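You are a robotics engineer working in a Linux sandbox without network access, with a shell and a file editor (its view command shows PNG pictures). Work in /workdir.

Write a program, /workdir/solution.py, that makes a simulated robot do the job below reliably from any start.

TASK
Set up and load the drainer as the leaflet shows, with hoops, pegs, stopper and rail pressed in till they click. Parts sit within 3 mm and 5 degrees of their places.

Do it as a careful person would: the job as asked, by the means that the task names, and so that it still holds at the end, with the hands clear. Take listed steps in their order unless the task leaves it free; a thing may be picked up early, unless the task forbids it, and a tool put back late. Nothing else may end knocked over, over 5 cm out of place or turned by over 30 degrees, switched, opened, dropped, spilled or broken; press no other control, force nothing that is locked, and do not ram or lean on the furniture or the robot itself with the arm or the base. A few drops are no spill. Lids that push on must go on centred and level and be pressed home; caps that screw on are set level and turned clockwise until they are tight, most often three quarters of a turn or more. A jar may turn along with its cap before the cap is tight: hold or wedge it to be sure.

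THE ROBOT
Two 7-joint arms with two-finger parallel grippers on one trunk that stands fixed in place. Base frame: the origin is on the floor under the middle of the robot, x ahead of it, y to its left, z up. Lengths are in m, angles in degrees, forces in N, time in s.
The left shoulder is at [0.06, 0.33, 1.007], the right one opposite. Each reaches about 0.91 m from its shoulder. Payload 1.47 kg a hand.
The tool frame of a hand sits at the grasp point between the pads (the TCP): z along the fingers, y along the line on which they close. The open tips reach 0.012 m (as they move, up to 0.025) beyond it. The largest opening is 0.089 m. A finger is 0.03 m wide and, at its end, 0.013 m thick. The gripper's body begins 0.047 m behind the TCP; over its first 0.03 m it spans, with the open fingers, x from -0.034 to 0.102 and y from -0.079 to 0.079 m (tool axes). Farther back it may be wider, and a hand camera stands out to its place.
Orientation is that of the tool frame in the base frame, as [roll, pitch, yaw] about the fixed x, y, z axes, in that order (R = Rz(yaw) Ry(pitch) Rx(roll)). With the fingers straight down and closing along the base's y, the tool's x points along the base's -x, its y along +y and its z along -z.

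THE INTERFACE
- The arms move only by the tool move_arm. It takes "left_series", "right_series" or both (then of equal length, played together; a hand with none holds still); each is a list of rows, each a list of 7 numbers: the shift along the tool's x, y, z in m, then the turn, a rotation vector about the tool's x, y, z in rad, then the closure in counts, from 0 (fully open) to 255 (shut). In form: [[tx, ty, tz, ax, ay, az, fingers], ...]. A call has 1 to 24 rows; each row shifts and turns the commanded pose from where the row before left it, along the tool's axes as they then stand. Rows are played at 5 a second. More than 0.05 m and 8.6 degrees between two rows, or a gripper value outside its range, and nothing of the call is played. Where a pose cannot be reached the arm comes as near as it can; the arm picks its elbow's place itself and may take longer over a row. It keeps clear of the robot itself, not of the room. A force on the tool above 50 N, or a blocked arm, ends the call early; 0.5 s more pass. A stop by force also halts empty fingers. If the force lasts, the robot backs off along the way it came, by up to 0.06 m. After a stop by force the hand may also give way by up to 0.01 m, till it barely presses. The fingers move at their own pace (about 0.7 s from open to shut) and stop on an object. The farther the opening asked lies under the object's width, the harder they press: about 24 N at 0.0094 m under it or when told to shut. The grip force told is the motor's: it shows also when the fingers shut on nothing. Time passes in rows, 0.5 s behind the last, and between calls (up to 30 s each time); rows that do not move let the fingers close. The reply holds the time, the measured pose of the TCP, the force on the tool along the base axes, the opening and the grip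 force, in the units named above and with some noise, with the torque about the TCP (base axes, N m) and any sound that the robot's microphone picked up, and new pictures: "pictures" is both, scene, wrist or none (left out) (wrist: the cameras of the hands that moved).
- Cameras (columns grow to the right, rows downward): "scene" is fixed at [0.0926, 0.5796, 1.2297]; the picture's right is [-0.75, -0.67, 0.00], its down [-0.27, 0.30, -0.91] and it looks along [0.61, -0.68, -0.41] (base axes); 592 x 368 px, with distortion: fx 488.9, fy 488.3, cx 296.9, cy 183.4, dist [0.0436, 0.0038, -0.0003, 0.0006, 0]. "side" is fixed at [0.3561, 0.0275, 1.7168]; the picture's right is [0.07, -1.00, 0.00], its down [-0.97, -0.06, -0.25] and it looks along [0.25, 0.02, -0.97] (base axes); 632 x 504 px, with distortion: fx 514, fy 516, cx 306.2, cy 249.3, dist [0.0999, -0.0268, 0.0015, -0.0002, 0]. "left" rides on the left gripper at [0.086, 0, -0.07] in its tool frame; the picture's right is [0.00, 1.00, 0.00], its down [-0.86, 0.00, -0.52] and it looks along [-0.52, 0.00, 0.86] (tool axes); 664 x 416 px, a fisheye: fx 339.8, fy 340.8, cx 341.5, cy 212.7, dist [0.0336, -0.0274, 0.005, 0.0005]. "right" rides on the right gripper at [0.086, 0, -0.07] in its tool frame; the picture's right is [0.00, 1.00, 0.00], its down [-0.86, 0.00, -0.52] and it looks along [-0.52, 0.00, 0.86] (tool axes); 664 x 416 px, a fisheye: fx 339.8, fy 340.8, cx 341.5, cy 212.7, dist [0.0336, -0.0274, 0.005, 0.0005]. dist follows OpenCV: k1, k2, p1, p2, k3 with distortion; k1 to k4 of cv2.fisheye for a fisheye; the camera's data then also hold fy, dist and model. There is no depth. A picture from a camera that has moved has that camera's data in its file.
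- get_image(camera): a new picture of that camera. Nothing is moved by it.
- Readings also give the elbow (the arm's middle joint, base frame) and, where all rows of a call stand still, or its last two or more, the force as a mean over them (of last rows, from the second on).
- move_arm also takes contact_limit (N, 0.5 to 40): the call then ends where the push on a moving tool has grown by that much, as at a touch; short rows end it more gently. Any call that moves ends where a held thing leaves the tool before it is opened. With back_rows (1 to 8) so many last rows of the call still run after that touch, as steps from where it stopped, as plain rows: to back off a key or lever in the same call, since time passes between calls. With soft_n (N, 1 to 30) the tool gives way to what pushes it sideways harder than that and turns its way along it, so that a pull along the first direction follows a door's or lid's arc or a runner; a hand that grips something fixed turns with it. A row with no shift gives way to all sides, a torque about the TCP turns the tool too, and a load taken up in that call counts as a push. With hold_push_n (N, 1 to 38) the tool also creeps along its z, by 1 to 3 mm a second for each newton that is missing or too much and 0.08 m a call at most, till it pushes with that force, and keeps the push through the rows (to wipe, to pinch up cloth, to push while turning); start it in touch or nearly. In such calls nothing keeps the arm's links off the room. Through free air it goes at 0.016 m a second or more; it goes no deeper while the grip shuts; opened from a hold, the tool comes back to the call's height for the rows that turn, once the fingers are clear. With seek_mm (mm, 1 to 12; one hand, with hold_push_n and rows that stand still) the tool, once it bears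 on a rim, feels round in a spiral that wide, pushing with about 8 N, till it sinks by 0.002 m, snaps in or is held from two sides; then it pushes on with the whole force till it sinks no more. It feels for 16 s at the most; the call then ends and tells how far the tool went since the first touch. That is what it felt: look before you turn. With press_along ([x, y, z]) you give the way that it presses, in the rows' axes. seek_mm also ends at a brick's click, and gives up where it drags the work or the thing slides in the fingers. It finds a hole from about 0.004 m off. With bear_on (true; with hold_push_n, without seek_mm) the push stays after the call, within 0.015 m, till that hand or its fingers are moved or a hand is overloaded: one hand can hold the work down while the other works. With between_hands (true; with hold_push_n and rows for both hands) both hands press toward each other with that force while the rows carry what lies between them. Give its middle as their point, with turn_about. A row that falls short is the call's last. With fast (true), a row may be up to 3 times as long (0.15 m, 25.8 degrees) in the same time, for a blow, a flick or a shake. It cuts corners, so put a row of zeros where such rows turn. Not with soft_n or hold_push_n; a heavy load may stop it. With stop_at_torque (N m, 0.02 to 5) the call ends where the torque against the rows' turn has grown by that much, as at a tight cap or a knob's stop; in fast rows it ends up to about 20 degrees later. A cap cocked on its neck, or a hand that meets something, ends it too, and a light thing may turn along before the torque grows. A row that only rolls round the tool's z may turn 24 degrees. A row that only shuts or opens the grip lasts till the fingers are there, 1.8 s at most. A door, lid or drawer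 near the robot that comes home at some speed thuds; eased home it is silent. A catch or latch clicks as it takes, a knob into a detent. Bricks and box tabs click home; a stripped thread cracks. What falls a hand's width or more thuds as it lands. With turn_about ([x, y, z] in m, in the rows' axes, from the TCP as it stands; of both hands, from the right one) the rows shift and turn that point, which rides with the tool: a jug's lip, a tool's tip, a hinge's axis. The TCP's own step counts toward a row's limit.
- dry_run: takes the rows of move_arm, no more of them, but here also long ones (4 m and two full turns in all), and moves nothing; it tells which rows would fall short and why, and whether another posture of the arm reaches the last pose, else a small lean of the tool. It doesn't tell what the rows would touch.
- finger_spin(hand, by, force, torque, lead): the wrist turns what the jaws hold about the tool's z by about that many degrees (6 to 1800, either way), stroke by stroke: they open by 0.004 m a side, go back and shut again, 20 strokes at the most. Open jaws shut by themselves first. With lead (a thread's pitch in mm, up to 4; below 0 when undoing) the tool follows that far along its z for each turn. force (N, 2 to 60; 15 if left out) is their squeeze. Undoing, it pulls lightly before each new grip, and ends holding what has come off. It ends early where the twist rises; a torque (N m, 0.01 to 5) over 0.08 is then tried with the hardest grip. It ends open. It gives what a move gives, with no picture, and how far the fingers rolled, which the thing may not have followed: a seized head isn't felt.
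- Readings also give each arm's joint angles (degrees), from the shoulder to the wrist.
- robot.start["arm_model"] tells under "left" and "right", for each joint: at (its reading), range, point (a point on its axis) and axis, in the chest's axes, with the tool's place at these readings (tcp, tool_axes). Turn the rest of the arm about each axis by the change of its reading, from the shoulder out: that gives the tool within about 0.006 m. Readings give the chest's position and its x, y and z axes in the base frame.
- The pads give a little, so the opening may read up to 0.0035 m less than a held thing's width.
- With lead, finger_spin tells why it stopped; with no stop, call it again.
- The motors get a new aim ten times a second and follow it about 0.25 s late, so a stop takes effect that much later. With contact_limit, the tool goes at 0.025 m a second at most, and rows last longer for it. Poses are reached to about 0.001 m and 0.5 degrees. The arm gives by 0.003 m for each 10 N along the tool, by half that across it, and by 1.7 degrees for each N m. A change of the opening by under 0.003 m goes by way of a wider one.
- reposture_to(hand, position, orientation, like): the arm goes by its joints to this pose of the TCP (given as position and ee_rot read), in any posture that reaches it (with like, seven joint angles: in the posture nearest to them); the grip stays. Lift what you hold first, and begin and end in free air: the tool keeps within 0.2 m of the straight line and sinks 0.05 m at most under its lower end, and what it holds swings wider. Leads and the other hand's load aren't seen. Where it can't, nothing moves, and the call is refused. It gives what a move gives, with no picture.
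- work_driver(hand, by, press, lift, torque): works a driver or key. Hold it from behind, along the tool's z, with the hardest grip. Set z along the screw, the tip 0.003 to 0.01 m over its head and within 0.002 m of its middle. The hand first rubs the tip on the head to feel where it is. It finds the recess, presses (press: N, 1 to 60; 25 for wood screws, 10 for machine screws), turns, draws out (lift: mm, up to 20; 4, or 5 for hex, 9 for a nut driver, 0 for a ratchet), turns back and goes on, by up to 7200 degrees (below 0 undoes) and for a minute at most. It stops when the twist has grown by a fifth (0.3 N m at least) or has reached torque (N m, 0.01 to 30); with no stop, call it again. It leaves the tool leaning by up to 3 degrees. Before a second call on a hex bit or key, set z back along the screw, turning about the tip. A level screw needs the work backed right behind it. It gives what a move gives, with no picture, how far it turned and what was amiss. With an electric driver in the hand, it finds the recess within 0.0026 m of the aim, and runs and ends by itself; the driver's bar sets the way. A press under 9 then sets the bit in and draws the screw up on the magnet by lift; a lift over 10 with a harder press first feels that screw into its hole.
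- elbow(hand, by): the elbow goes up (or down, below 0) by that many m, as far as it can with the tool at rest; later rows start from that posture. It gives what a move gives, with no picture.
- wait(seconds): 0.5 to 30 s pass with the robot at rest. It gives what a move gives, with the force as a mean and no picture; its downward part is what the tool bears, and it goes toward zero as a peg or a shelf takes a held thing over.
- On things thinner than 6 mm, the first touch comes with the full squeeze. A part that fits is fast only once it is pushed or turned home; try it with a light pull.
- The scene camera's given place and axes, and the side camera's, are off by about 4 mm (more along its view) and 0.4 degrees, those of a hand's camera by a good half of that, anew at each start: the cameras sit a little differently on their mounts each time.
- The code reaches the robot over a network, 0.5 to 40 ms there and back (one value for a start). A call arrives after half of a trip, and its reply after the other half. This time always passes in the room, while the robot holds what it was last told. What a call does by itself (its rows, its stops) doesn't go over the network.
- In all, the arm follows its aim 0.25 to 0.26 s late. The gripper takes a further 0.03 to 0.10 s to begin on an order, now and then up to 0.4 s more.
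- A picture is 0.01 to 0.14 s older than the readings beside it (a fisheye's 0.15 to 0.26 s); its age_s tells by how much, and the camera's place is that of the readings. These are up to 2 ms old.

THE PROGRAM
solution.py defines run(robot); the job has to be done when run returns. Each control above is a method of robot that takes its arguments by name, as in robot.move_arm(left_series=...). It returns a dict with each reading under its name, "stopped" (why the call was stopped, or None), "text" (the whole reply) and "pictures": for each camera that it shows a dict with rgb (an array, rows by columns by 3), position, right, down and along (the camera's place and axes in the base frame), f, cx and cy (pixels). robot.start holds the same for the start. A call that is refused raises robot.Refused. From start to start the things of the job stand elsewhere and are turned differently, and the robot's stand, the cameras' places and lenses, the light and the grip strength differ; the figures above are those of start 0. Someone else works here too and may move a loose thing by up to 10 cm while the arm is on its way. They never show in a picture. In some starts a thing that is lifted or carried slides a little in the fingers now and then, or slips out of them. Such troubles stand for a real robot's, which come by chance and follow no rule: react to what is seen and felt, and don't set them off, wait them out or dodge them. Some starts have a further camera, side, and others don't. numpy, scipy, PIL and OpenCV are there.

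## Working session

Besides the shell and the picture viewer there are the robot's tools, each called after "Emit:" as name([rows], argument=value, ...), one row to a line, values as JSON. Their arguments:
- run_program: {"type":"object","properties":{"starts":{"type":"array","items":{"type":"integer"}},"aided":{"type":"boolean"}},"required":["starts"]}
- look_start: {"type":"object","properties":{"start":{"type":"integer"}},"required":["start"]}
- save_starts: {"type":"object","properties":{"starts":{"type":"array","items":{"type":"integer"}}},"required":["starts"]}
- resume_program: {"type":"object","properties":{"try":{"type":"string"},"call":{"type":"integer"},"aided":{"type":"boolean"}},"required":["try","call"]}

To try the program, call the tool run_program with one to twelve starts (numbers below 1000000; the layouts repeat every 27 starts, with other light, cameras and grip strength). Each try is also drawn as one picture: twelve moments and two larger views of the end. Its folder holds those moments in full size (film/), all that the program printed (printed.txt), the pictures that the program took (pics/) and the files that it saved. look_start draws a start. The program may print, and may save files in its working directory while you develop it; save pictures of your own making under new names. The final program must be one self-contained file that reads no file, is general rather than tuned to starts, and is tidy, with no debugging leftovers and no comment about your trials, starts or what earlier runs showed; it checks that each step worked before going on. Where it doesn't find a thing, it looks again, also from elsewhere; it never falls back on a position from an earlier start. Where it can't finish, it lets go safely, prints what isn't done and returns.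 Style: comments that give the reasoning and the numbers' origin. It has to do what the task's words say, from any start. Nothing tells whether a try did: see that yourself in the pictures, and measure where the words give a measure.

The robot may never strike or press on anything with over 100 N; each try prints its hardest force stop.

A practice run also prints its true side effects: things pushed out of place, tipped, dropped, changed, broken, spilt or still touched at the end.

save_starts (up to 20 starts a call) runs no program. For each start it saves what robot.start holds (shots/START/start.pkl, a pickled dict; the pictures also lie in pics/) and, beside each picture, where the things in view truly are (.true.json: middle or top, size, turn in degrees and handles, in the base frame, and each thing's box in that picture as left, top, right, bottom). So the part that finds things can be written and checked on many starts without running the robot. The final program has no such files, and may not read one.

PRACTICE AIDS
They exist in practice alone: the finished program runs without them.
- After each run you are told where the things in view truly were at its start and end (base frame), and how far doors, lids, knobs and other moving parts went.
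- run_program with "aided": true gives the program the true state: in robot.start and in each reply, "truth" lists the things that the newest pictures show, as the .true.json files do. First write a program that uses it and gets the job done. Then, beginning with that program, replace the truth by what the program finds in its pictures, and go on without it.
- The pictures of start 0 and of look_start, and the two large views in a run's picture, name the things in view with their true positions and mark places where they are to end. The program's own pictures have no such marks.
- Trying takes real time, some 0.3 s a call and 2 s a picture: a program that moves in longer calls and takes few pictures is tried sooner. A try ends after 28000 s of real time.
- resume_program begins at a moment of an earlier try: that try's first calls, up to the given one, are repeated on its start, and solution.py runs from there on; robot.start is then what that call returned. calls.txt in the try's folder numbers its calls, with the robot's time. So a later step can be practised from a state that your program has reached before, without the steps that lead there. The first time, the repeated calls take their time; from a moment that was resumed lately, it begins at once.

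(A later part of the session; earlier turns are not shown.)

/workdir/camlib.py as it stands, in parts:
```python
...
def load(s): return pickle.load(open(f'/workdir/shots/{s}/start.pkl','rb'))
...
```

View /workdir/v/m0.png

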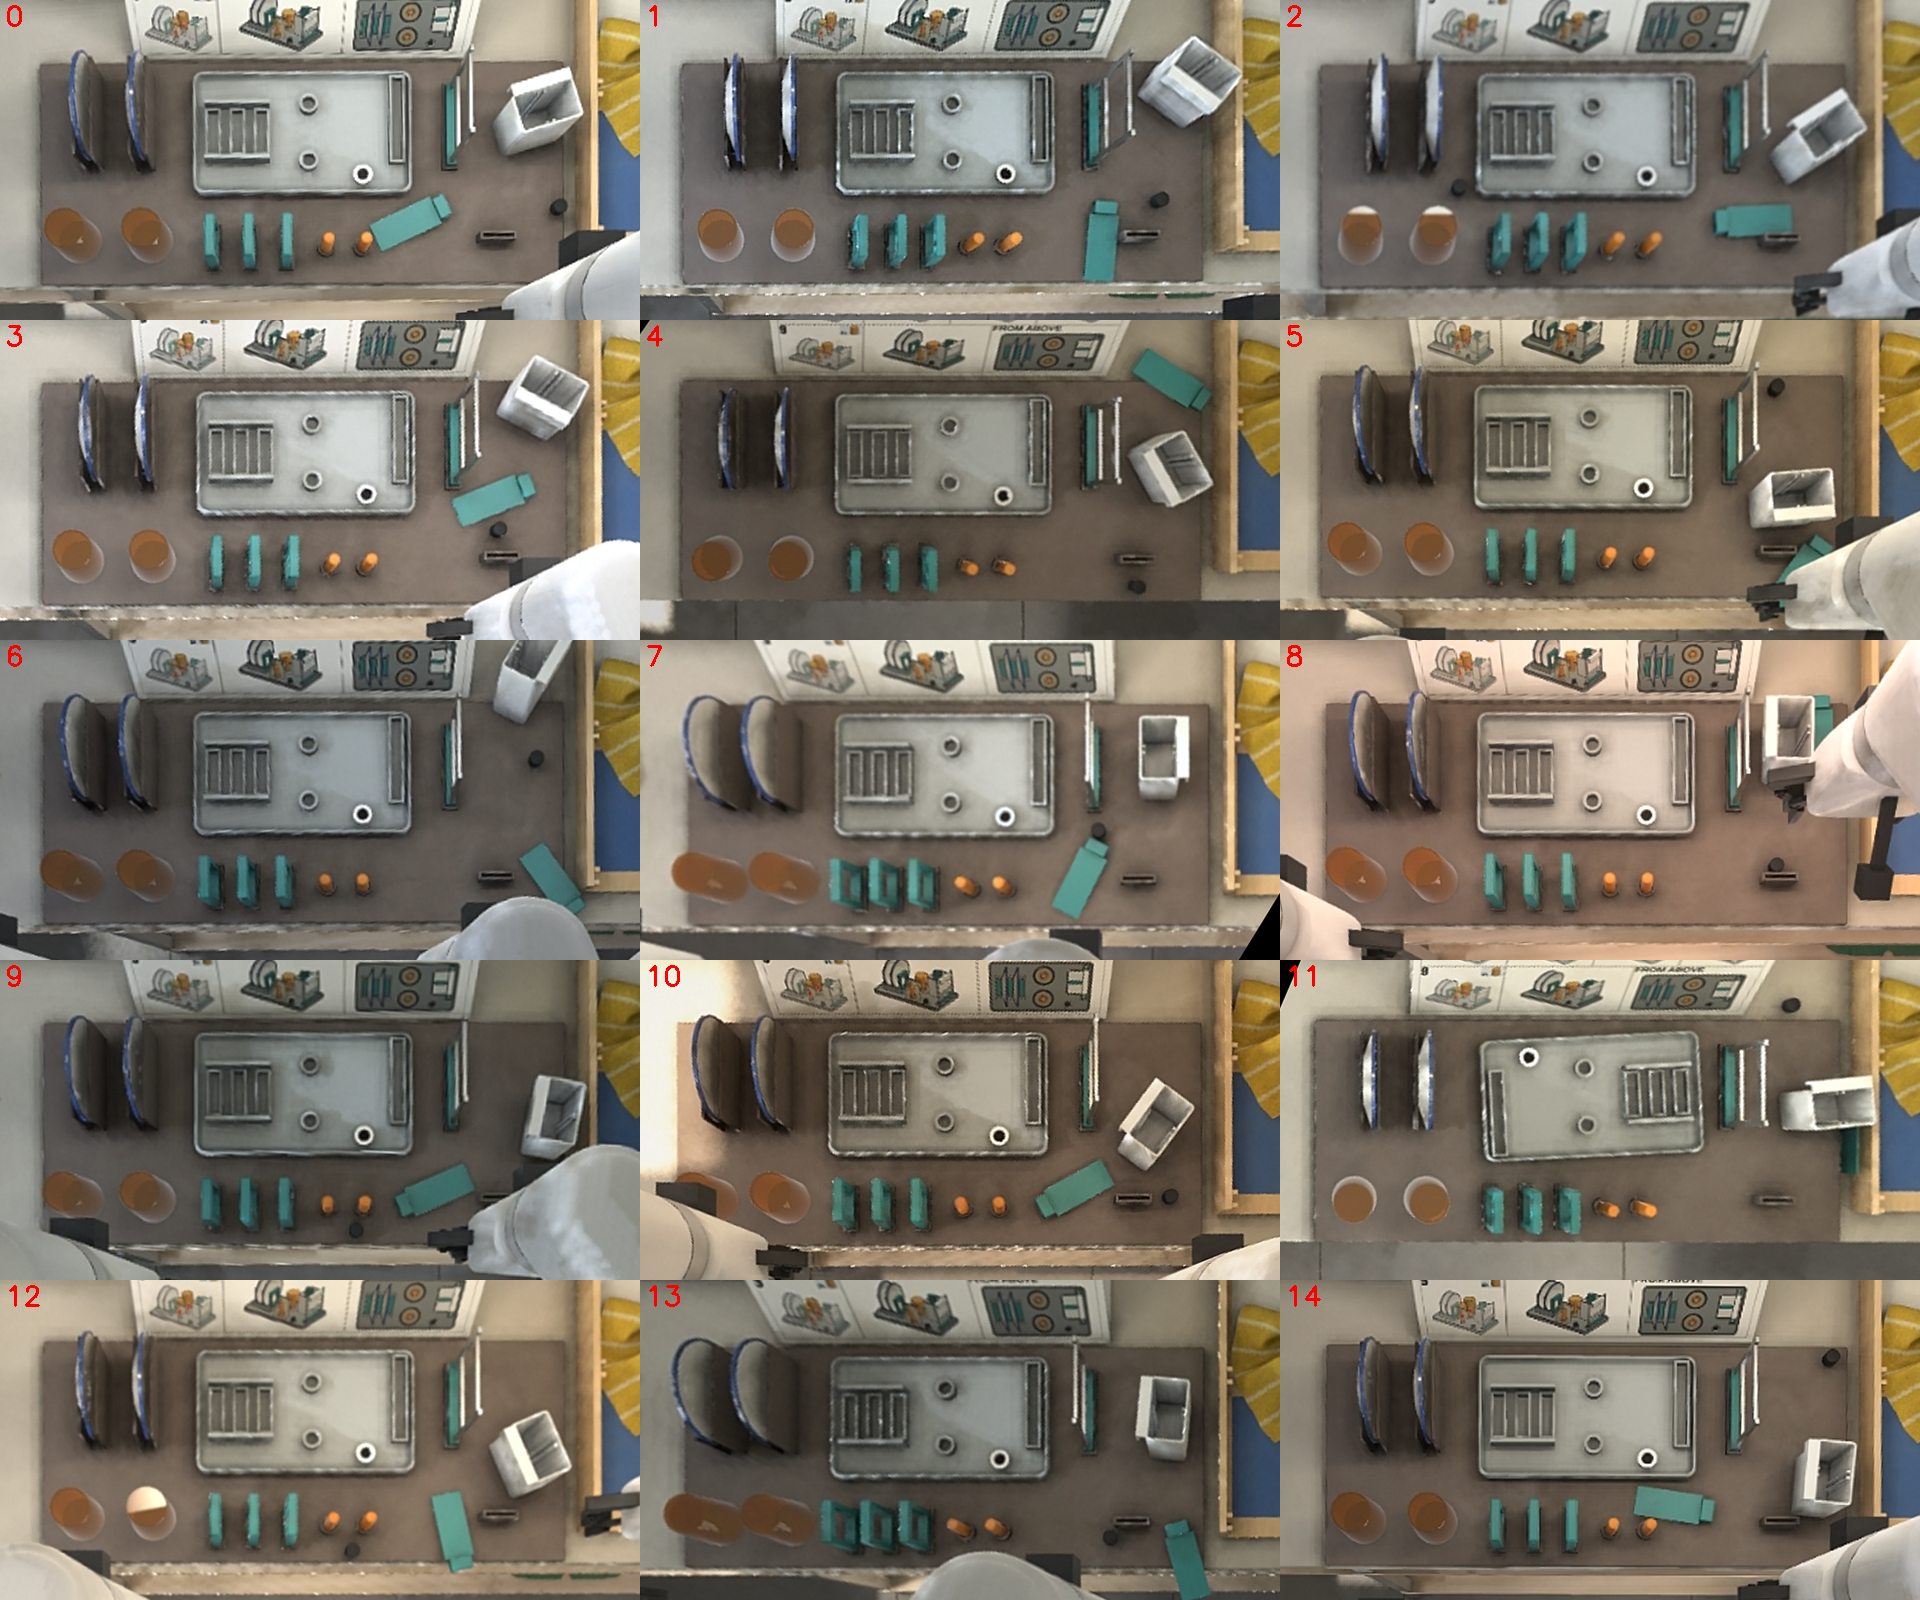

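View /workdir/v/m1.png

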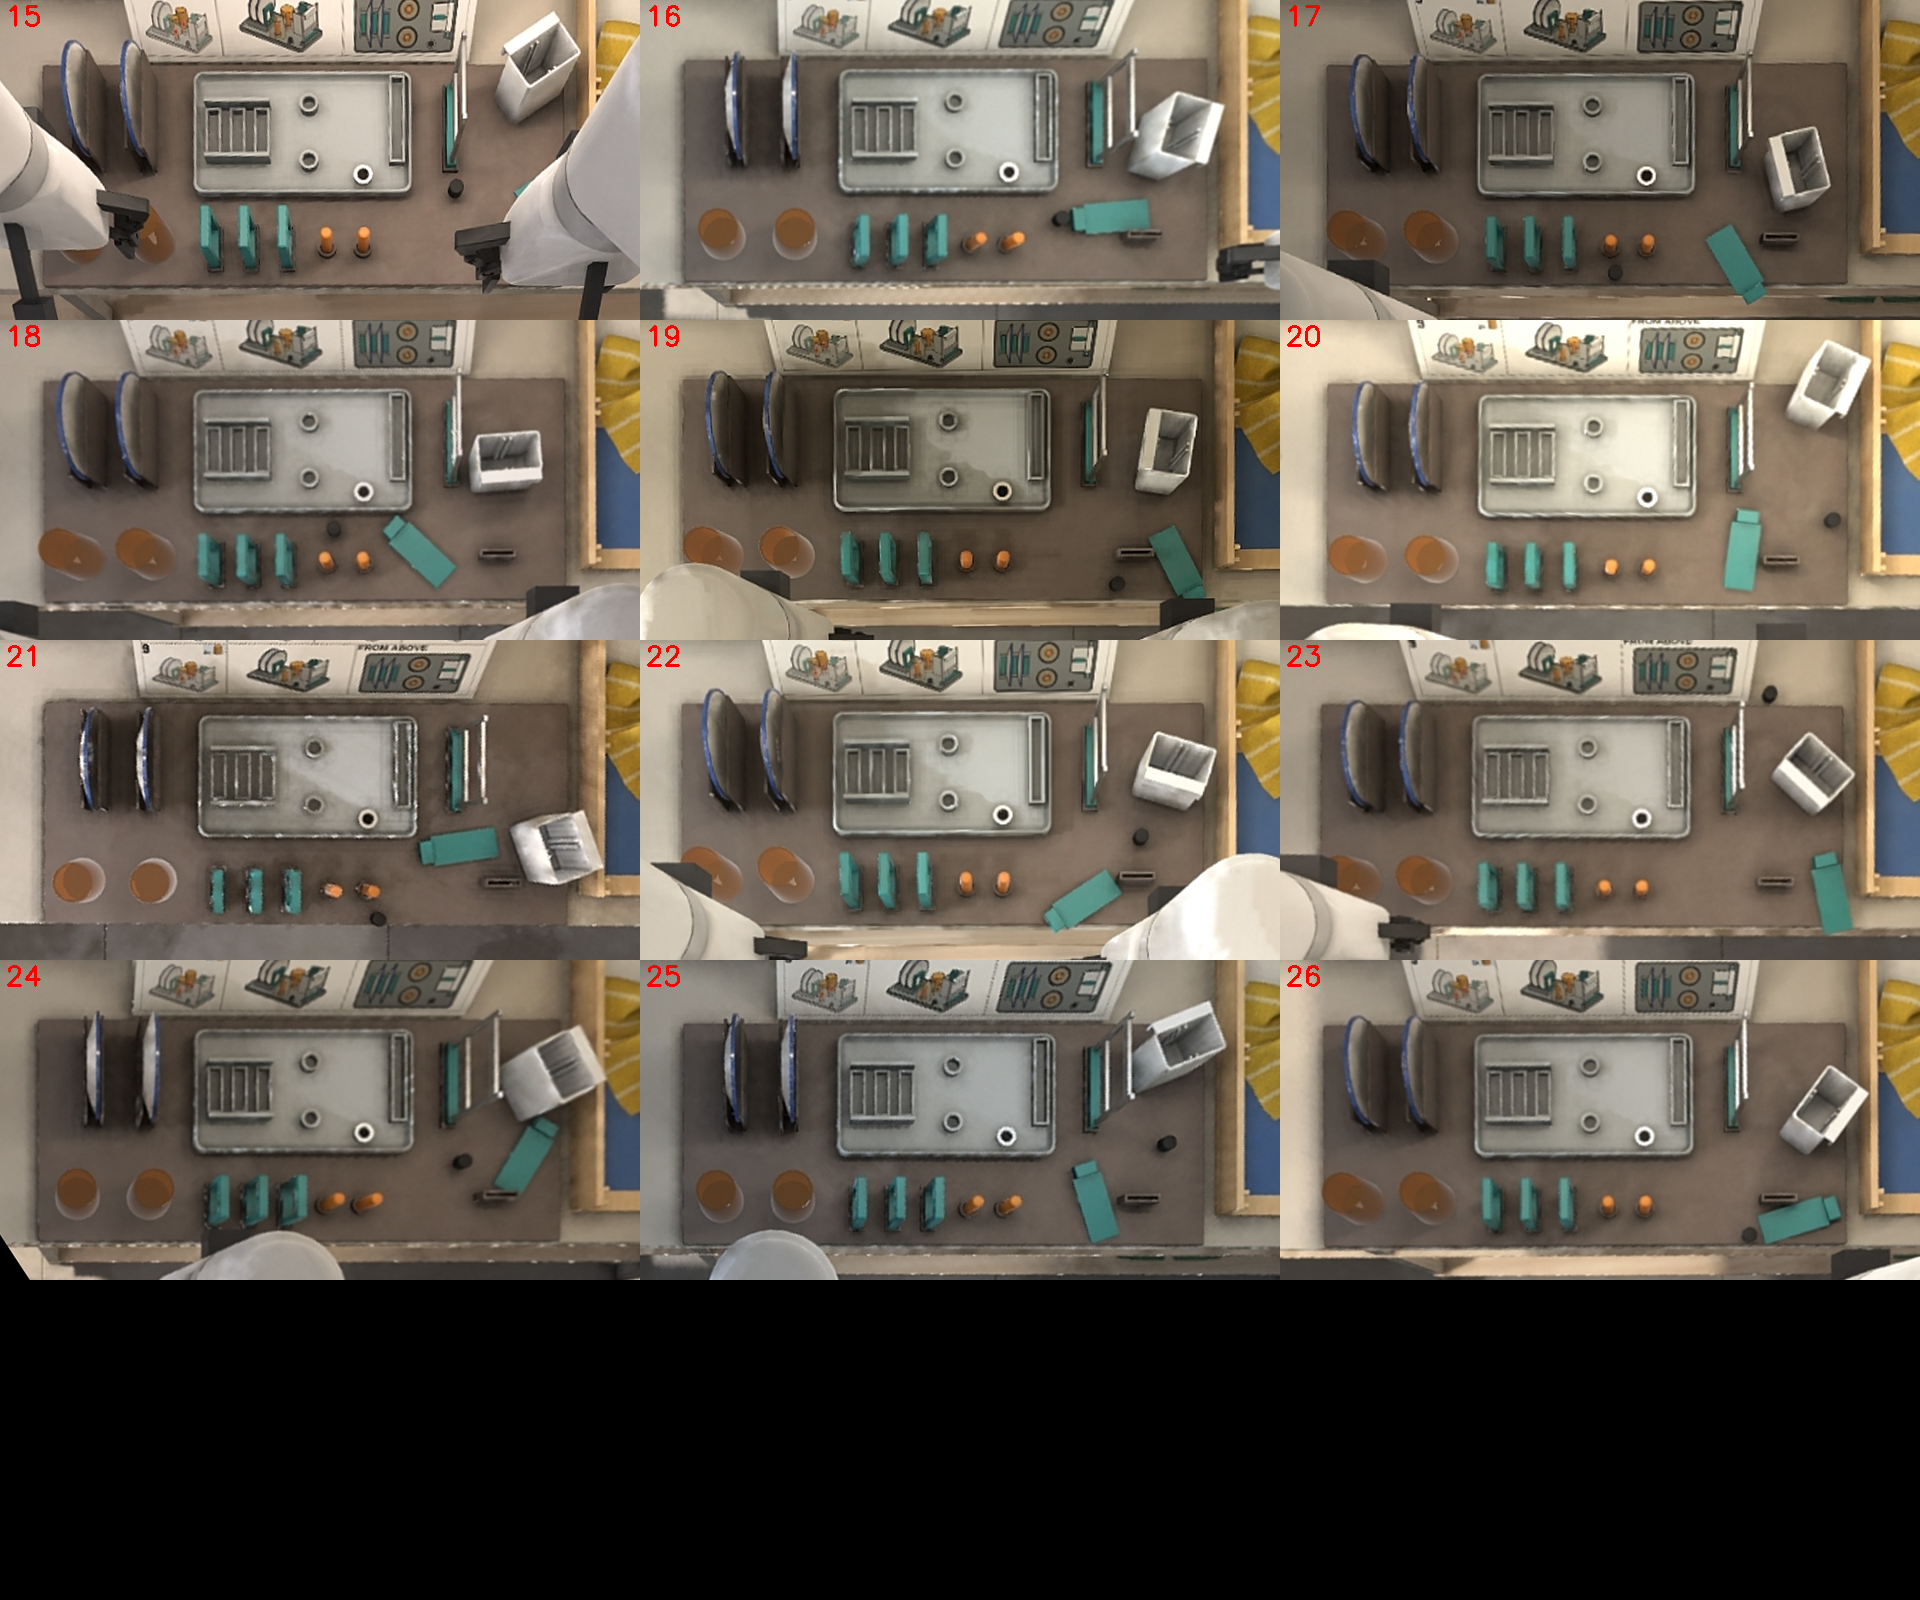

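```bash
cd /workdir; cat > kin.py <<'E'
import numpy as np
from scipy.spatial.transform import Rotation as Rot
from camlib import load
def unit(v): v=np.asarray(v,float); return v/np.linalg.norm(v)
def rotm(a,t):
    K=np.array([[0,-a[2],a[1]],[a[2],0,-a[0]],[-a[1],a[0],0]]); return np.eye(3)+np.sin(t)*K+(1-np.cos(t))*K@K
class Arm:
    def __init__(s,start,hand):
        m=start['arm_model'][hand]; s.at=np.radians(m['at']); s.rng=np.radians(m['range'])
        c=np.array(start['chest position']); s.pt=np.array(m['point'])+c; s.ax=np.array([unit(a) for a in m['axis']])
        s.tcp=np.array(m['tcp'])+c; s.R0=np.array(m['tool_axes']).T
    def fk(s,q):
        R=np.eye(3); t=np.zeros(3); P=[];A=[]
        for i in range(7):
            P.append(R@s.pt[i]+t); A.append(R@s.ax[i])
            r=rotm(s.ax[i],q[i]-s.at[i]); t=t+R@(s.pt[i]-r@s.pt[i]); R=R@r
        return R@s.tcp+t,R@s.R0,np.array(P),np.array(A)
    def ik(s,p,R,q,it=100):
        q=q.copy()
        for _ in range(it):
            pp,RR,P,A=s.fk(q); e=np.r_[p-pp,0.3*Rot.from_matrix(R@RR.T).as_rotvec()]
            if np.linalg.norm(e)<1e-4: break
            J=np.vstack([np.cross(A,pp-P).T,0.3*A.T]); dq=J.T@np.linalg.solve(J@J.T+1e-4*np.eye(6),e)
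            q=np.clip(q+dq/max(1,np.abs(dq).max()/0.2),s.rng[:,0],s.rng[:,1])
        return q,np.linalg.norm(e)
if __name__=='__main__':
    d=load(0)
    for h in ('left','right'):
        a=Arm(d,h); p,R,P,A=a.fk(np.zeros(7)); print(h); print(P.round(4)); print(A.round(3)); print(p.round(4)); print(R.round(3))
        for q4 in range(-3,40,4):
            q=np.zeros(7); q[3]=np.radians(q4); P=a.fk(q)[2]; print(q4,np.linalg.norm(P[4]-P[0]).round(4),end='; ')
        print()
E
python3 kin.py
```

```text
left
[[ 0.0602  0.3299  1.0069]
 [ 0.0602  0.3299  1.0069]
 [ 0.0602  0.3299  1.2999]
 [ 0.1126  0.3299  1.2999]
 [ 0.0351  0.3299  1.6424]
 [ 0.0351  0.3299  1.6424]
 [-0.0409  0.3298  1.7395]]
[[ 0.  0. -1.]
 [ 0.  1.  0.]
 [ 0. -0. -1.]
 [ 0.  1.  0.]
 [ 0.  0. -1.]
 [ 0.  1.  0.]
 [ 0.  0. -1.]]
[-0.0409  0.3298  1.8893]
[[-1. -0. -0.]
 [ 0. -1. -0.]
 [-0. -0.  1.]]
-3 0.6325; 1 0.6371; 5 0.641; 9 0.6441; 13 0.6465; 17 0.648; 21 0.6488; 25 0.6488; 29 0.648; 33 0.6464; 37 0.644; 
right
[[ 0.0602 -0.3301  1.0069]
 [ 0.0602 -0.3301  1.0069]
 [ 0.0602 -0.3301  1.2998]
 [ 0.1126 -0.3301  1.2999]
 [ 0.0351 -0.3301  1.6425]
 [ 0.0351 -0.3301  1.6425]
 [-0.0408 -0.3301  1.7394]]
[[ 0.  0.  1.]
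 [-0.  1.  0.]
 [-0.  0.  1.]
 [-0.  1. -0.]
 [-0.  0.  1.]
 [-0.  1. -0.]
 [-0.  0.  1.]]
[-0.0408 -0.3301  1.8892]
[[-1.  0. -0.]
 [-0. -1.  0.]
 [-0.  0.  1.]]
-3 0.6325; 1 0.6372; 5 0.6411; 9 0.6442; 13 0.6465; 17 0.6481; 21 0.6488; 25 0.6488; 29 0.648; 33 0.6464; 37 0.644; 
```

```bash
cd /workdir; cat > lib0.py <<'E'
import numpy as np, cv2, pickle, time, os
from scipy.spatial.transform import Rotation as Rot
def unit(v): v=np.asarray(v,float); return v/np.linalg.norm(v)
def Rz(d): return Rot.from_euler('z',d,degrees=True).as_matrix()
def Ry(d): return Rot.from_euler('y',d,degrees=True).as_matrix()
def Rx(d): return Rot.from_euler('x',d,degrees=True).as_matrix()
DOWN=np.diag([1.,-1,-1])
def ori(yaw,pitch,roll=0): return Rz(yaw)@Ry(-pitch)@Rx(roll)@DOWN
CAM=np.array([0.086,0,-0.07])
class H:
    def __init__(s,robot,hand):
        s.r=robot; s.h=hand; s.upd(robot.start); s.p,s.R=s.mp.copy(),s.mR.copy(); s.g=0
    def upd(s,r):
        s.last=r
        s.mp=np.array(r[s.h+'_position']); s.mR=Rot.from_euler('xyz',r[s.h+'_ee_rot'],degrees=True).as_matrix()
        s.F=np.array(r[s.h+'_contact_force']); s.w=r[s.h+'_gripper_width']; s.q=r.get(s.h+'_joint angles')
    def rows(s,p,R,g,step=0.04,ang=8.0):
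        rv=Rot.from_matrix(s.R.T@R).as_rotvec(); n=int(max(1,np.ceil(np.linalg.norm(p-s.p)/step),np.ceil(np.degrees(np.linalg.norm(rv))/ang)))
        out=[]; Rc=s.R
        for i in range(n):
            out.append([*(Rc.T@(p-s.p)/n),*(rv/n),g]); Rc=Rc@Rot.from_rotvec(rv/n).as_matrix()
        return [[float(x) for x in r] for r in out]
    def go(s,p,R=None,g=None,step=0.04,verbose=True,**kw):
        p=np.array(p,float); R=s.R if R is None else R; s.g=s.g if g is None else g
        rows=s.rows(p,R,s.g,step)
        for i in range(0,len(rows),24):
            r=s.r.move_arm(**{s.h+'_series':rows[i:i+24]},**kw); s.upd(r)
            if r['stopped']: break
        s.p,s.R=p,R
        if verbose: print(s.h,'go',p.round(4),'err mm',((s.mp-p)*1000).round(1),'deg',np.degrees(Rot.from_matrix(s.mR@R.T).as_rotvec()).round(2),'F',s.F,'w',s.w,'q',s.q,r['stopped'],'t',r['time_s'])
        if r['stopped']: s.p,s.R=s.mp.copy(),s.mR.copy()
        return r
    def repost(s,p,R,like=None):
        kw={} if like is None else {'like':[float(x) for x in like]}
        r=s.r.reposture_to(hand=s.h,position=[float(x) for x in p],orientation=[float(x) for x in Rot.from_matrix(R).as_euler('xyz',degrees=True)],**kw)
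        s.upd(r); s.p,s.R=np.array(p,float),R; print(r['text'])
    def pic(s):
        r=s.r.get_image(camera=s.h); return r
    def look(s,c,R):
        s.go(np.array(c)-R@CAM,R); return s.pic()
E
cat > e1.py <<'E'
def run(robot):
    print(os.getcwd(), [x for x in dir(robot) if not x.startswith('_')])
    R=H(robot,'right'); L=H(robot,'left')
    L.go([0.40,0.35,1.10])
    R.repost([0.50,-0.25,1.05],ori(0,31),like=[40,20,-20,100,0,60,0])
    L.repost([0.48,0.33,1.05],ori(0,31),like=[0,20,0,100,0,60,0])
    r=R.look([0.62,-0.20,1.12],ori(0,31)); print(r.keys()); print(r['text'])
    R.look([0.66,-0.05,1.10],ori(0,31))
    R.look([0.70,-0.05,1.03],ori(0,31))
    R.look([0.70,-0.26,1.00],ori(0,31))
    R.look([0.60,-0.22,0.98],ori(0,31))
    R.look([0.62,-0.08,1.08],ori(0,70))
    R.look([0.70,-0.08,1.03],ori(0,80))
    R.look([0.74,-0.08,1.00],ori(0,80))
    R.look([0.62,-0.08,1.08],ori(0,60))
    R.look([0.55,-0.30,1.12],ori(0,31))
    L.look([0.62,0.20,1.10],ori(0,31))
    L.look([0.70,0.07,1.00],ori(0,31))
    L.look([0.70,0.22,1.03],ori(0,31))
    L.look([0.57,0.06,0.99],ori(0,31))
E
cat lib0.py e1.py > solution.py
```

```text
(no output)
```

Emit:
run_program(starts=[0], aided=true)

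```text
start 0: the program ran to its end; ended at 34 s after 31 calls; force stops 0; side effects: none; picture: runs/004_start0/film.png
truly, at the start (base frame, m): drainer base middle [0.701, -0.005, 0.767], turned -90.0 degrees; hooked cutlery cup middle [0.711, -0.283, 0.796], turned 17.0 degrees; cup divider middle [0.593, -0.141, 0.756], turned 25.0 degrees; saucer middle [0.716, 0.191, 0.813], turned -90.0 degrees; saucer middle [0.716, 0.256, 0.813], turned -90.0 degrees; amber tea glass middle [0.571, 0.185, 0.788], turned -90.0 degrees; amber tea glass middle [0.571, 0.275, 0.788], turned -90.0 degrees; saucer hoop middle [0.561, 0.105, 0.791], turned -90.0 degrees; saucer hoop middle [0.561, 0.06, 0.791], turned -90.0 degrees; saucer hoop middle [0.561, 0.015, 0.791], turned -90.0 degrees; orange peg middle [0.561, -0.035, 0.781], turned -90.0 degrees; orange peg middle [0.561, -0.08, 0.781], turned -90.0 degrees; black drain stopper middle [0.607, -0.322, 0.764], turned 60.0 degrees; steel rail middle [0.711, -0.19, 0.812], turned -90.0 degrees
truly, at the end (base frame, m): drainer base middle [0.701, -0.005, 0.767], turned -90.0 degrees; hooked cutlery cup middle [0.711, -0.283, 0.796], turned 17.0 degrees; cup divider middle [0.593, -0.141, 0.756], turned 25.0 degrees; saucer middle [0.716, 0.191, 0.813], turned -90.0 degrees; saucer middle [0.716, 0.256, 0.813], turned -90.0 degrees; amber tea glass middle [0.571, 0.185, 0.788], turned -90.0 degrees; amber tea glass middle [0.571, 0.275, 0.788], turned -90.0 degrees; saucer hoop middle [0.561, 0.105, 0.791], turned -90.0 degrees; saucer hoop middle [0.561, 0.06, 0.791], turned -90.0 degrees; saucer hoop middle [0.561, 0.015, 0.791], turned -90.0 degrees; orange peg middle [0.561, -0.035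, 0.781], turned -90.0 degrees; orange peg middle [0.561, -0.08, 0.781], turned -90.0 degrees; black drain stopper middle [0.607, -0.322, 0.764], turned 60.0 degrees; steel rail middle [0.711, -0.19, 0.812], turned -90.0 degrees; brown parts board middle [0.656, -0.005, 0.778], turned -90.0 degrees; drainer leaflet middle [0.899, -0.005, 0.873], turned -90.0 degrees
001, 1.0069]
chest axes: [[1.0, 0.0, 0.0], [0.0, 1.0, -0.0001], [0.0, 0.0001, 1.0]]
right go [ 0.5823 -0.2     1.0157] err mm [-0.9  0.2 -0.6] deg [ 0.09 -0.1  -0.05] F [ 0.3 -0.1 -0.1] w 0.0891 q [7.1, -7.1, 8.4, 128.5, -14.3, 29.2, 26.4] None t 11.3
dict_keys(['stopped', 'text', 'taken', 'truth', 'pictures'])
taken
right go [ 0.6223 -0.05    0.9957] err mm [ 0.4  0.1 -0.5] deg [ 0.09 -0.   -0.15] F [ 0.4 -0.4 -0.1] w 0.0891 q [15.5, 13.1, 15.5, 106.5, -31.3, 37.3, 51.2] None t 12.7
right go [ 0.6623 -0.05    0.9257] err mm [-0.6  0.4 -0.2] deg [0.09 0.   0.05] F [ 0.5 -0.1  0.3] w 0.0891 q [16.7, 24.2, 11.9, 102.4, -37.4, 30.5, 55.1] None t 13.9
right go [ 0.6623 -0.26    0.8957] err mm [0.5 0.7 1. ] deg [ 0.09 -0.1  -0.05] F [0.2 0.7 0.1] w 0.0891 q [-6.7, 16.3, 12.4, 121.6, -26.3, 12.6, 28.5] None t 16.4
right go [ 0.5623 -0.22    0.8757] err mm [-0.7  0.1 -0.4] deg [ 0.09 -0.1  -0.05] F [ 0.4  0.7 -0.5] w 0.0891 q [3.9, 4.4, 4.7, 140.0, -44.2, 6.7, 51.3] None t 17.7
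right go [ 0.6564 -0.08    0.9752] err mm [0.6 0.8 2.4] deg [ 0.14 -0.1  -0.12] F [-0.3 -0.4  0.6] w 0.0891 q [21.8, 14.1, 6.1, 116.7, -123.3, 32.3, 136.6] None t 19.4
right go [ 0.754  -0.08    0.9332] err mm [-0.7  0.   2.4] deg [ 0.21 -0.1  -0.12] F [-0.4  0.1  0.4] w 0.0891 q [19.6, 33.7, 6.2, 100.0, -140.3, 41.5, 149.1] None t 21.3
right go [ 0.794  -0.08    0.9032] err mm [-0.  -0.5  1.8] deg [ 0.21 -0.1  -0.12] F [-0.2  0.2 -0.1] w 0.0891 q [18.1, 43.4, 6.3, 89.1, -142.1, 39.8, 148.8] None t 22.4
right go [ 0.6376 -0.08    0.9705] err mm [ 0.3 -0.2  1.8] deg [-0.1  -0.1   0.13] F [-0.4 -0.3 -0.2] w 0.0891 q [18.7, 11.5, 7.5, 117.6, -106.0, 24.1, 119.6] None t 23.9
right go [ 0.5123 -0.3     1.0157] err mm [-0.   0.   0.3] deg [ 0.09 -0.2   0.35] F [ 0.3 -0.5 -0.4] w 0.0891 q [26.0, -26.0, -21.1, 144.3, -22.2, 30.5, 20.3] None t 25.9
left go [0.5823 0.2    0.9957] err mm [ 0.3  0.4 -2.2] deg [-0.09 -0.    0.25] F [ 0.9 -0.4 -0.4] w 0.0888 q [-4.2, -5.5, 19.2, 130.3, -14.3, 25.7, 27.1] None t 27.4
left go [0.6623 0.07   0.8957] err mm [ 1.2 -0.7  0.5] deg [-0.17 -0.    0.2 ] F [-0.2 -0.7 -0.3] w 0.0888 q [9.3, 26.2, 17.4, 104.8, -45.1, 27.7, 59.9] None t 29.7
left go [0.6623 0.22   0.9257] err mm [ 1.3 -3.1  0.2] deg [-0.26 -0.   -0.05] F [-0.7 -1.1  0.1] w 0.0888 q [-9.9, 15.1, 20.9, 118.0, -30.5, 19.3, 35.3] None t 31.1
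left go [0.5323 0.06   0.8857] err mm [ 0.1  1.1 -1.6] deg [-0.17 -0.    0.2 ] F [ 0.7 -0.2 -0.1] w 0.0888 q [11.4, 9.2, 20.0, 129.2, -52.8, 23.1, 76.7] None t 33.5
```

```bash
cd /workdir; ls runs/004_start0 runs/004_start0/pics; head -70 runs/004_start0/printed.txt; cat runs/004_start0/calls.txt | cut -c1-200 | head -20
```

```text
runs/004_start0:
calls.txt
film
film.png
pics
printed.txt
solution.py

runs/004_start0/pics:
000_left.json
000_left.png
000_right.json
000_right.png
000_scene.json
000_scene.png
000_side.json
000_side.png
007_right.json
007_right.png
009_right.json
009_right.png
011_right.json
011_right.png
014_right.json
014_right.png
016_right.json
016_right.png
018_right.json
018_right.png
020_right.json
020_right.png
023_right.json
023_right.png
025_right.json
025_right.png
027_right.json
027_right.png
029_left.json
029_left.png
032_left.json
032_left.png
034_left.json
034_left.png
037_left.json
037_left.png
/workdir/runs/004_start0 ['Refused', 'start']
left go [0.4  0.35 1.1 ] err mm [0.6 0.2 0.8] deg [-0.1  0.   0. ] F [ 0.8 -0.6 -0.5] w 0.0888 q [44.8, -33.7, -34.0, 119.1, -18.0, 89.8, -164.5] None t 1.8
time_s: 5.5
left_position: [0.4005, 0.3497, 1.1007]
left_ee_rot: [-180.0, 0.0, 180.0]
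left_contact_force: [0.1, 0.5, 0.1]
left_torque: [0.01, 0.01, 0.01]
left_gripper_width: 0.0888
left_grasp_force: 0.2
left_joint angles: [44.8, -33.7, -33.9, 119.2, -18.0, 89.8, -164.3]
left_elbow: [-0.0111, 0.4406, 1.2728]
right_position: [0.4999, -0.25, 1.0496]
right_ee_rot: [179.8, -31.0, 0.1]
right_contact_force: [-0.1, 0.8, 0.0]
right_torque: [0.0, -0.02, -0.02]
right_gripper_width: 0.0891
right_grasp_force: 0.2
right_joint angles: [9.1, -27.3, 3.0, 141.1, -8.6, 36.2, 17.7]
right_elbow: [-0.0274, -0.3415, 1.289]
chest position: [0.0002, -0.0001, 1.0069]
chest axes: [[1.0, 0.0, 0.0], [0.0, 1.0, 0.0], [0.0, 0.0, 1.0]]
time_s: 9.4
left_position: [0.4801, 0.3305, 1.0498]
left_ee_rot: [179.8, -31.0, 0.4]
left_contact_force: [0.4, 0.9, 1.1]
left_torque: [-0.01, -0.04, -0.05]
left_gripper_width: 0.0888
left_grasp_force: 0.0
left_joint angles: [-0.5, -33.6, 0.3, 145.8, 0.5, 36.8, -0.1]
left_elbow: [-0.0573, 0.3279, 1.2794]
right_position: [0.4999, -0.2499, 1.0496]
right_ee_rot: [179.7, -31.0, 0.2]
right_contact_force: [0.2, -0.2, 0.9]
right_torque: [-0.01, -0.04, -0.01]
right_gripper_width: 0.0891
right_grasp_force: 0.0
right_joint angles: [9.2, -27.3, 3.0, 141.1, -8.6, 36.2, 17.6]
right_elbow: [-0.0274, -0.3415, 1.289]
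chest position: [0.0002, -0.0001, 1.0069]
chest axes: [[1.0, 0.0, 0.0], [0.0, 1.0, -0.0001], [0.0, 0.0001, 1.0]]
right go [ 0.5823 -0.2     1.0157] err mm [-0.9  0.2 -0.6] deg [ 0.09 -0.1  -0.05] F [ 0.3 -0.1 -0.1] w 0.0891 q [7.1, -7.1, 8.4, 128.5, -14.3, 29.2, 26.4] None t 11.3
dict_keys(['stopped', 'text', 'taken', 'truth', 'pictures'])
taken
right go [ 0.6223 -0.05    0.9957] err mm [ 0.4  0.1 -0.5] deg [ 0.09 -0.   -0.15] F [ 0.4 -0.4 -0.1] w 0.0891 q [15.5, 13.1, 15.5, 106.5, -31.3, 37.3, 51.2] None t 12.7
right go [ 0.6623 -0.05    0.9257] err mm [-0.6  0.4 -0.2] deg [0.09 0.   0.05] F [ 0.5 -0.1  0.3] w 0.0891 q [16.7, 24.2, 11.9, 102.4, -37.4, 30.5, 55.1] None t 13.9
right go [ 0.6623 -0.26    0.8957] err mm [0.5 0.7 1. ] deg [ 0.09 -0.1  -0.05] F [0.2 0.7 0.1] w 0.0891 q [-6.7, 16.3, 12.4, 121.6, -26.3, 12.6, 28.5] None t 16.4
right go [ 0.5623 -0.22    0.8757] err mm [-0.7  0.1 -0.4] deg [ 0.09 -0.1  -0.05] F [ 0.4  0.7 -0.5] w 0.0891 q [3.9, 4.4, 4.7, 140.0, -44.2, 6.7, 51.3] None t 17.7
right go [ 0.6564 -0.08    0.9752] err mm [0.6 0.8 2.4] deg [ 0.14 -0.1  -0.12] F [-0.3 -0.4  0.6] w 0.0891 q [21.8, 14.1, 6.1, 116.7, -123.3, 32.3, 136.6] None t 19.4
right go [ 0.754  -0.08    0.9332] err mm [-0.7  0.   2.4] deg [ 0.21 -0.1  -0.12] F [-0.4  0.1  0.4] w 0.0891 q [19.6, 33.7, 6.2, 100.0, -140.3, 41.5, 149.1] None t 21.3
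right go [ 0.794  -0.08    0.9032] err mm [-0.  -0.5  1.8] deg [ 0.21 -0.1  -0.12] F [-0.2  0.2 -0.1] w 0.0891 q [18.1, 43.4, 6.3, 89.1, -142.1, 39.8, 148.8] None t 22.4
right go [ 0.6376 -0.08    0.9705] err mm [ 0.3 -0.2  1.8] deg [-0.1  -0.1   0.13] F [-0.4 -0.3 -0.2] w 0.0891 q [18.7, 11.5, 7.5, 117.6, -106.0, 24.1, 119.6] None t 23.9
right go [ 0.5123 -0.3     1.0157] err mm [-0.   0.   0.3] deg [ 0.09 -0.2   0.35] F [ 0.3 -0.5 -0.4] w 0.0891 q [26.0, -26.0, -21.1, 144.3, -22.2, 30.5, 20.3] None t 25.9
left go [0.5823 0.2    0.9957] err mm [ 0.3  0.4 -2.2] deg [-0.09 -0.    0.25] F [ 0.9 -0.4 -0.4] w 0.0888 q [-4.2, -5.5, 19.2, 130.3, -14.3, 25.7, 27.1] None t 27.4
left go [0.6623 0.07   0.8957] err mm [ 1.2 -0.7  0.5] deg [-0.17 -0.    0.2 ] F [-0.2 -0.7 -0.3] w 0.0888 q [9.3, 26.2, 17.4, 104.8, -45.1, 27.7, 59.9] None t 29.7
left go [0.6623 0.22   0.9257] err mm [ 1.3 -3.1  0.2] deg [-0.26 -0.   -0.05] F [-0.7 -1.1  0.1] w 0.0888 q [-9.9, 15.1, 20.9, 118.0, -30.5, 19.3, 35.3] None t 31.1
left go [0.5323 0.06   0.8857] err mm [ 0.1  1.1 -1.6] deg [-0.17 -0.    0.2 ] F [ 0.7 -0.2 -0.1] w 0.0888 q [11.4, 9.2, 20.0, 129.2, -52.8, 23.1, 76.7] None t 33.5
1 1.8 s move_arm
2 5.5 s reposture_to
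3 9.4 s reposture_to
4 11.3 s move_arm
5 11.3 s get_image
6 12.7 s move_arm
7 12.7 s get_image
8 13.9 s move_arm
9 13.9 s get_image
10 16.4 s move_arm
11 16.4 s get_image
12 17.7 s move_arm
13 17.7 s get_image
14 19.4 s move_arm
15 19.4 s get_image
16 21.3 s move_arm
17 21.3 s get_image
18 22.4 s move_arm
19 22.4 s get_image
20 23.9 s move_arm
```

View /workdir/runs/004_start0/film.png

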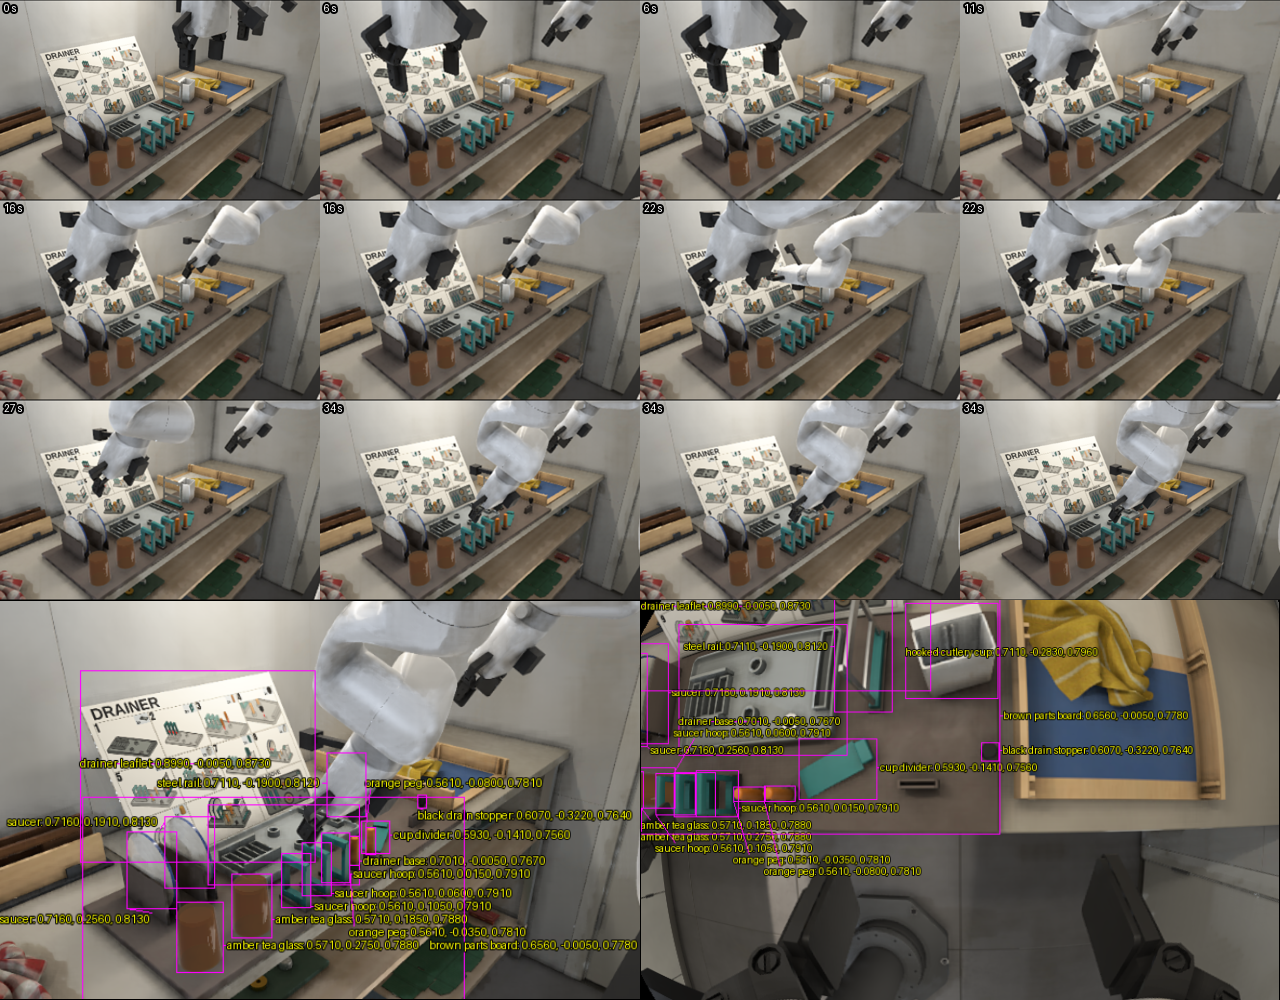

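```bash
cd /workdir; cat > mont.py <<'E'
import sys,cv2,numpy as np,glob
# usage: mont.py out scale cols files...
out=sys.argv[1]; sc=float(sys.argv[2]); cols=int(sys.argv[3]); T=[]
for f in sys.argv[4:]:
    crop=None
    if ':' in f: f,c=f.split(':'); crop=[int(x) for x in c.split(',')]
    im=cv2.imread(f)
    if crop: im=im[crop[1]:crop[3],crop[0]:crop[2]]
    im=cv2.resize(im,None,fx=sc,fy=sc,interpolation=cv2.INTER_CUBIC if sc>1 else cv2.INTER_AREA)
    cv2.putText(im,f.split('/')[-1][:-4],(5,18),0,0.6,(0,0,255),2); T.append(im)
h=max(t.shape[0] for t in T); w=max(t.shape[1] for t in T)
T=[cv2.copyMakeBorder(t,0,h-t.shape[0],0,w-t.shape[1],0) for t in T]
while len(T)%cols: T.append(T[0]*0)
cv2.imwrite('/workdir/v/'+out,np.vstack([np.hstack(T[i:i+cols]) for i in range(0,len(T),cols)]))
E
P=runs/004_start0/pics; python3 mont.py a.png 1.4 2 $P/011_right.png $P/014_right.png $P/016_right.png $P/032_left.png $P/034_left.png $P/037_left.png;  python3 mont.py b.png 2.6 1 $P/023_right.png:0,0,664,300 $P/020_right.png:0,0,664,300
```

```text
(no output)
```

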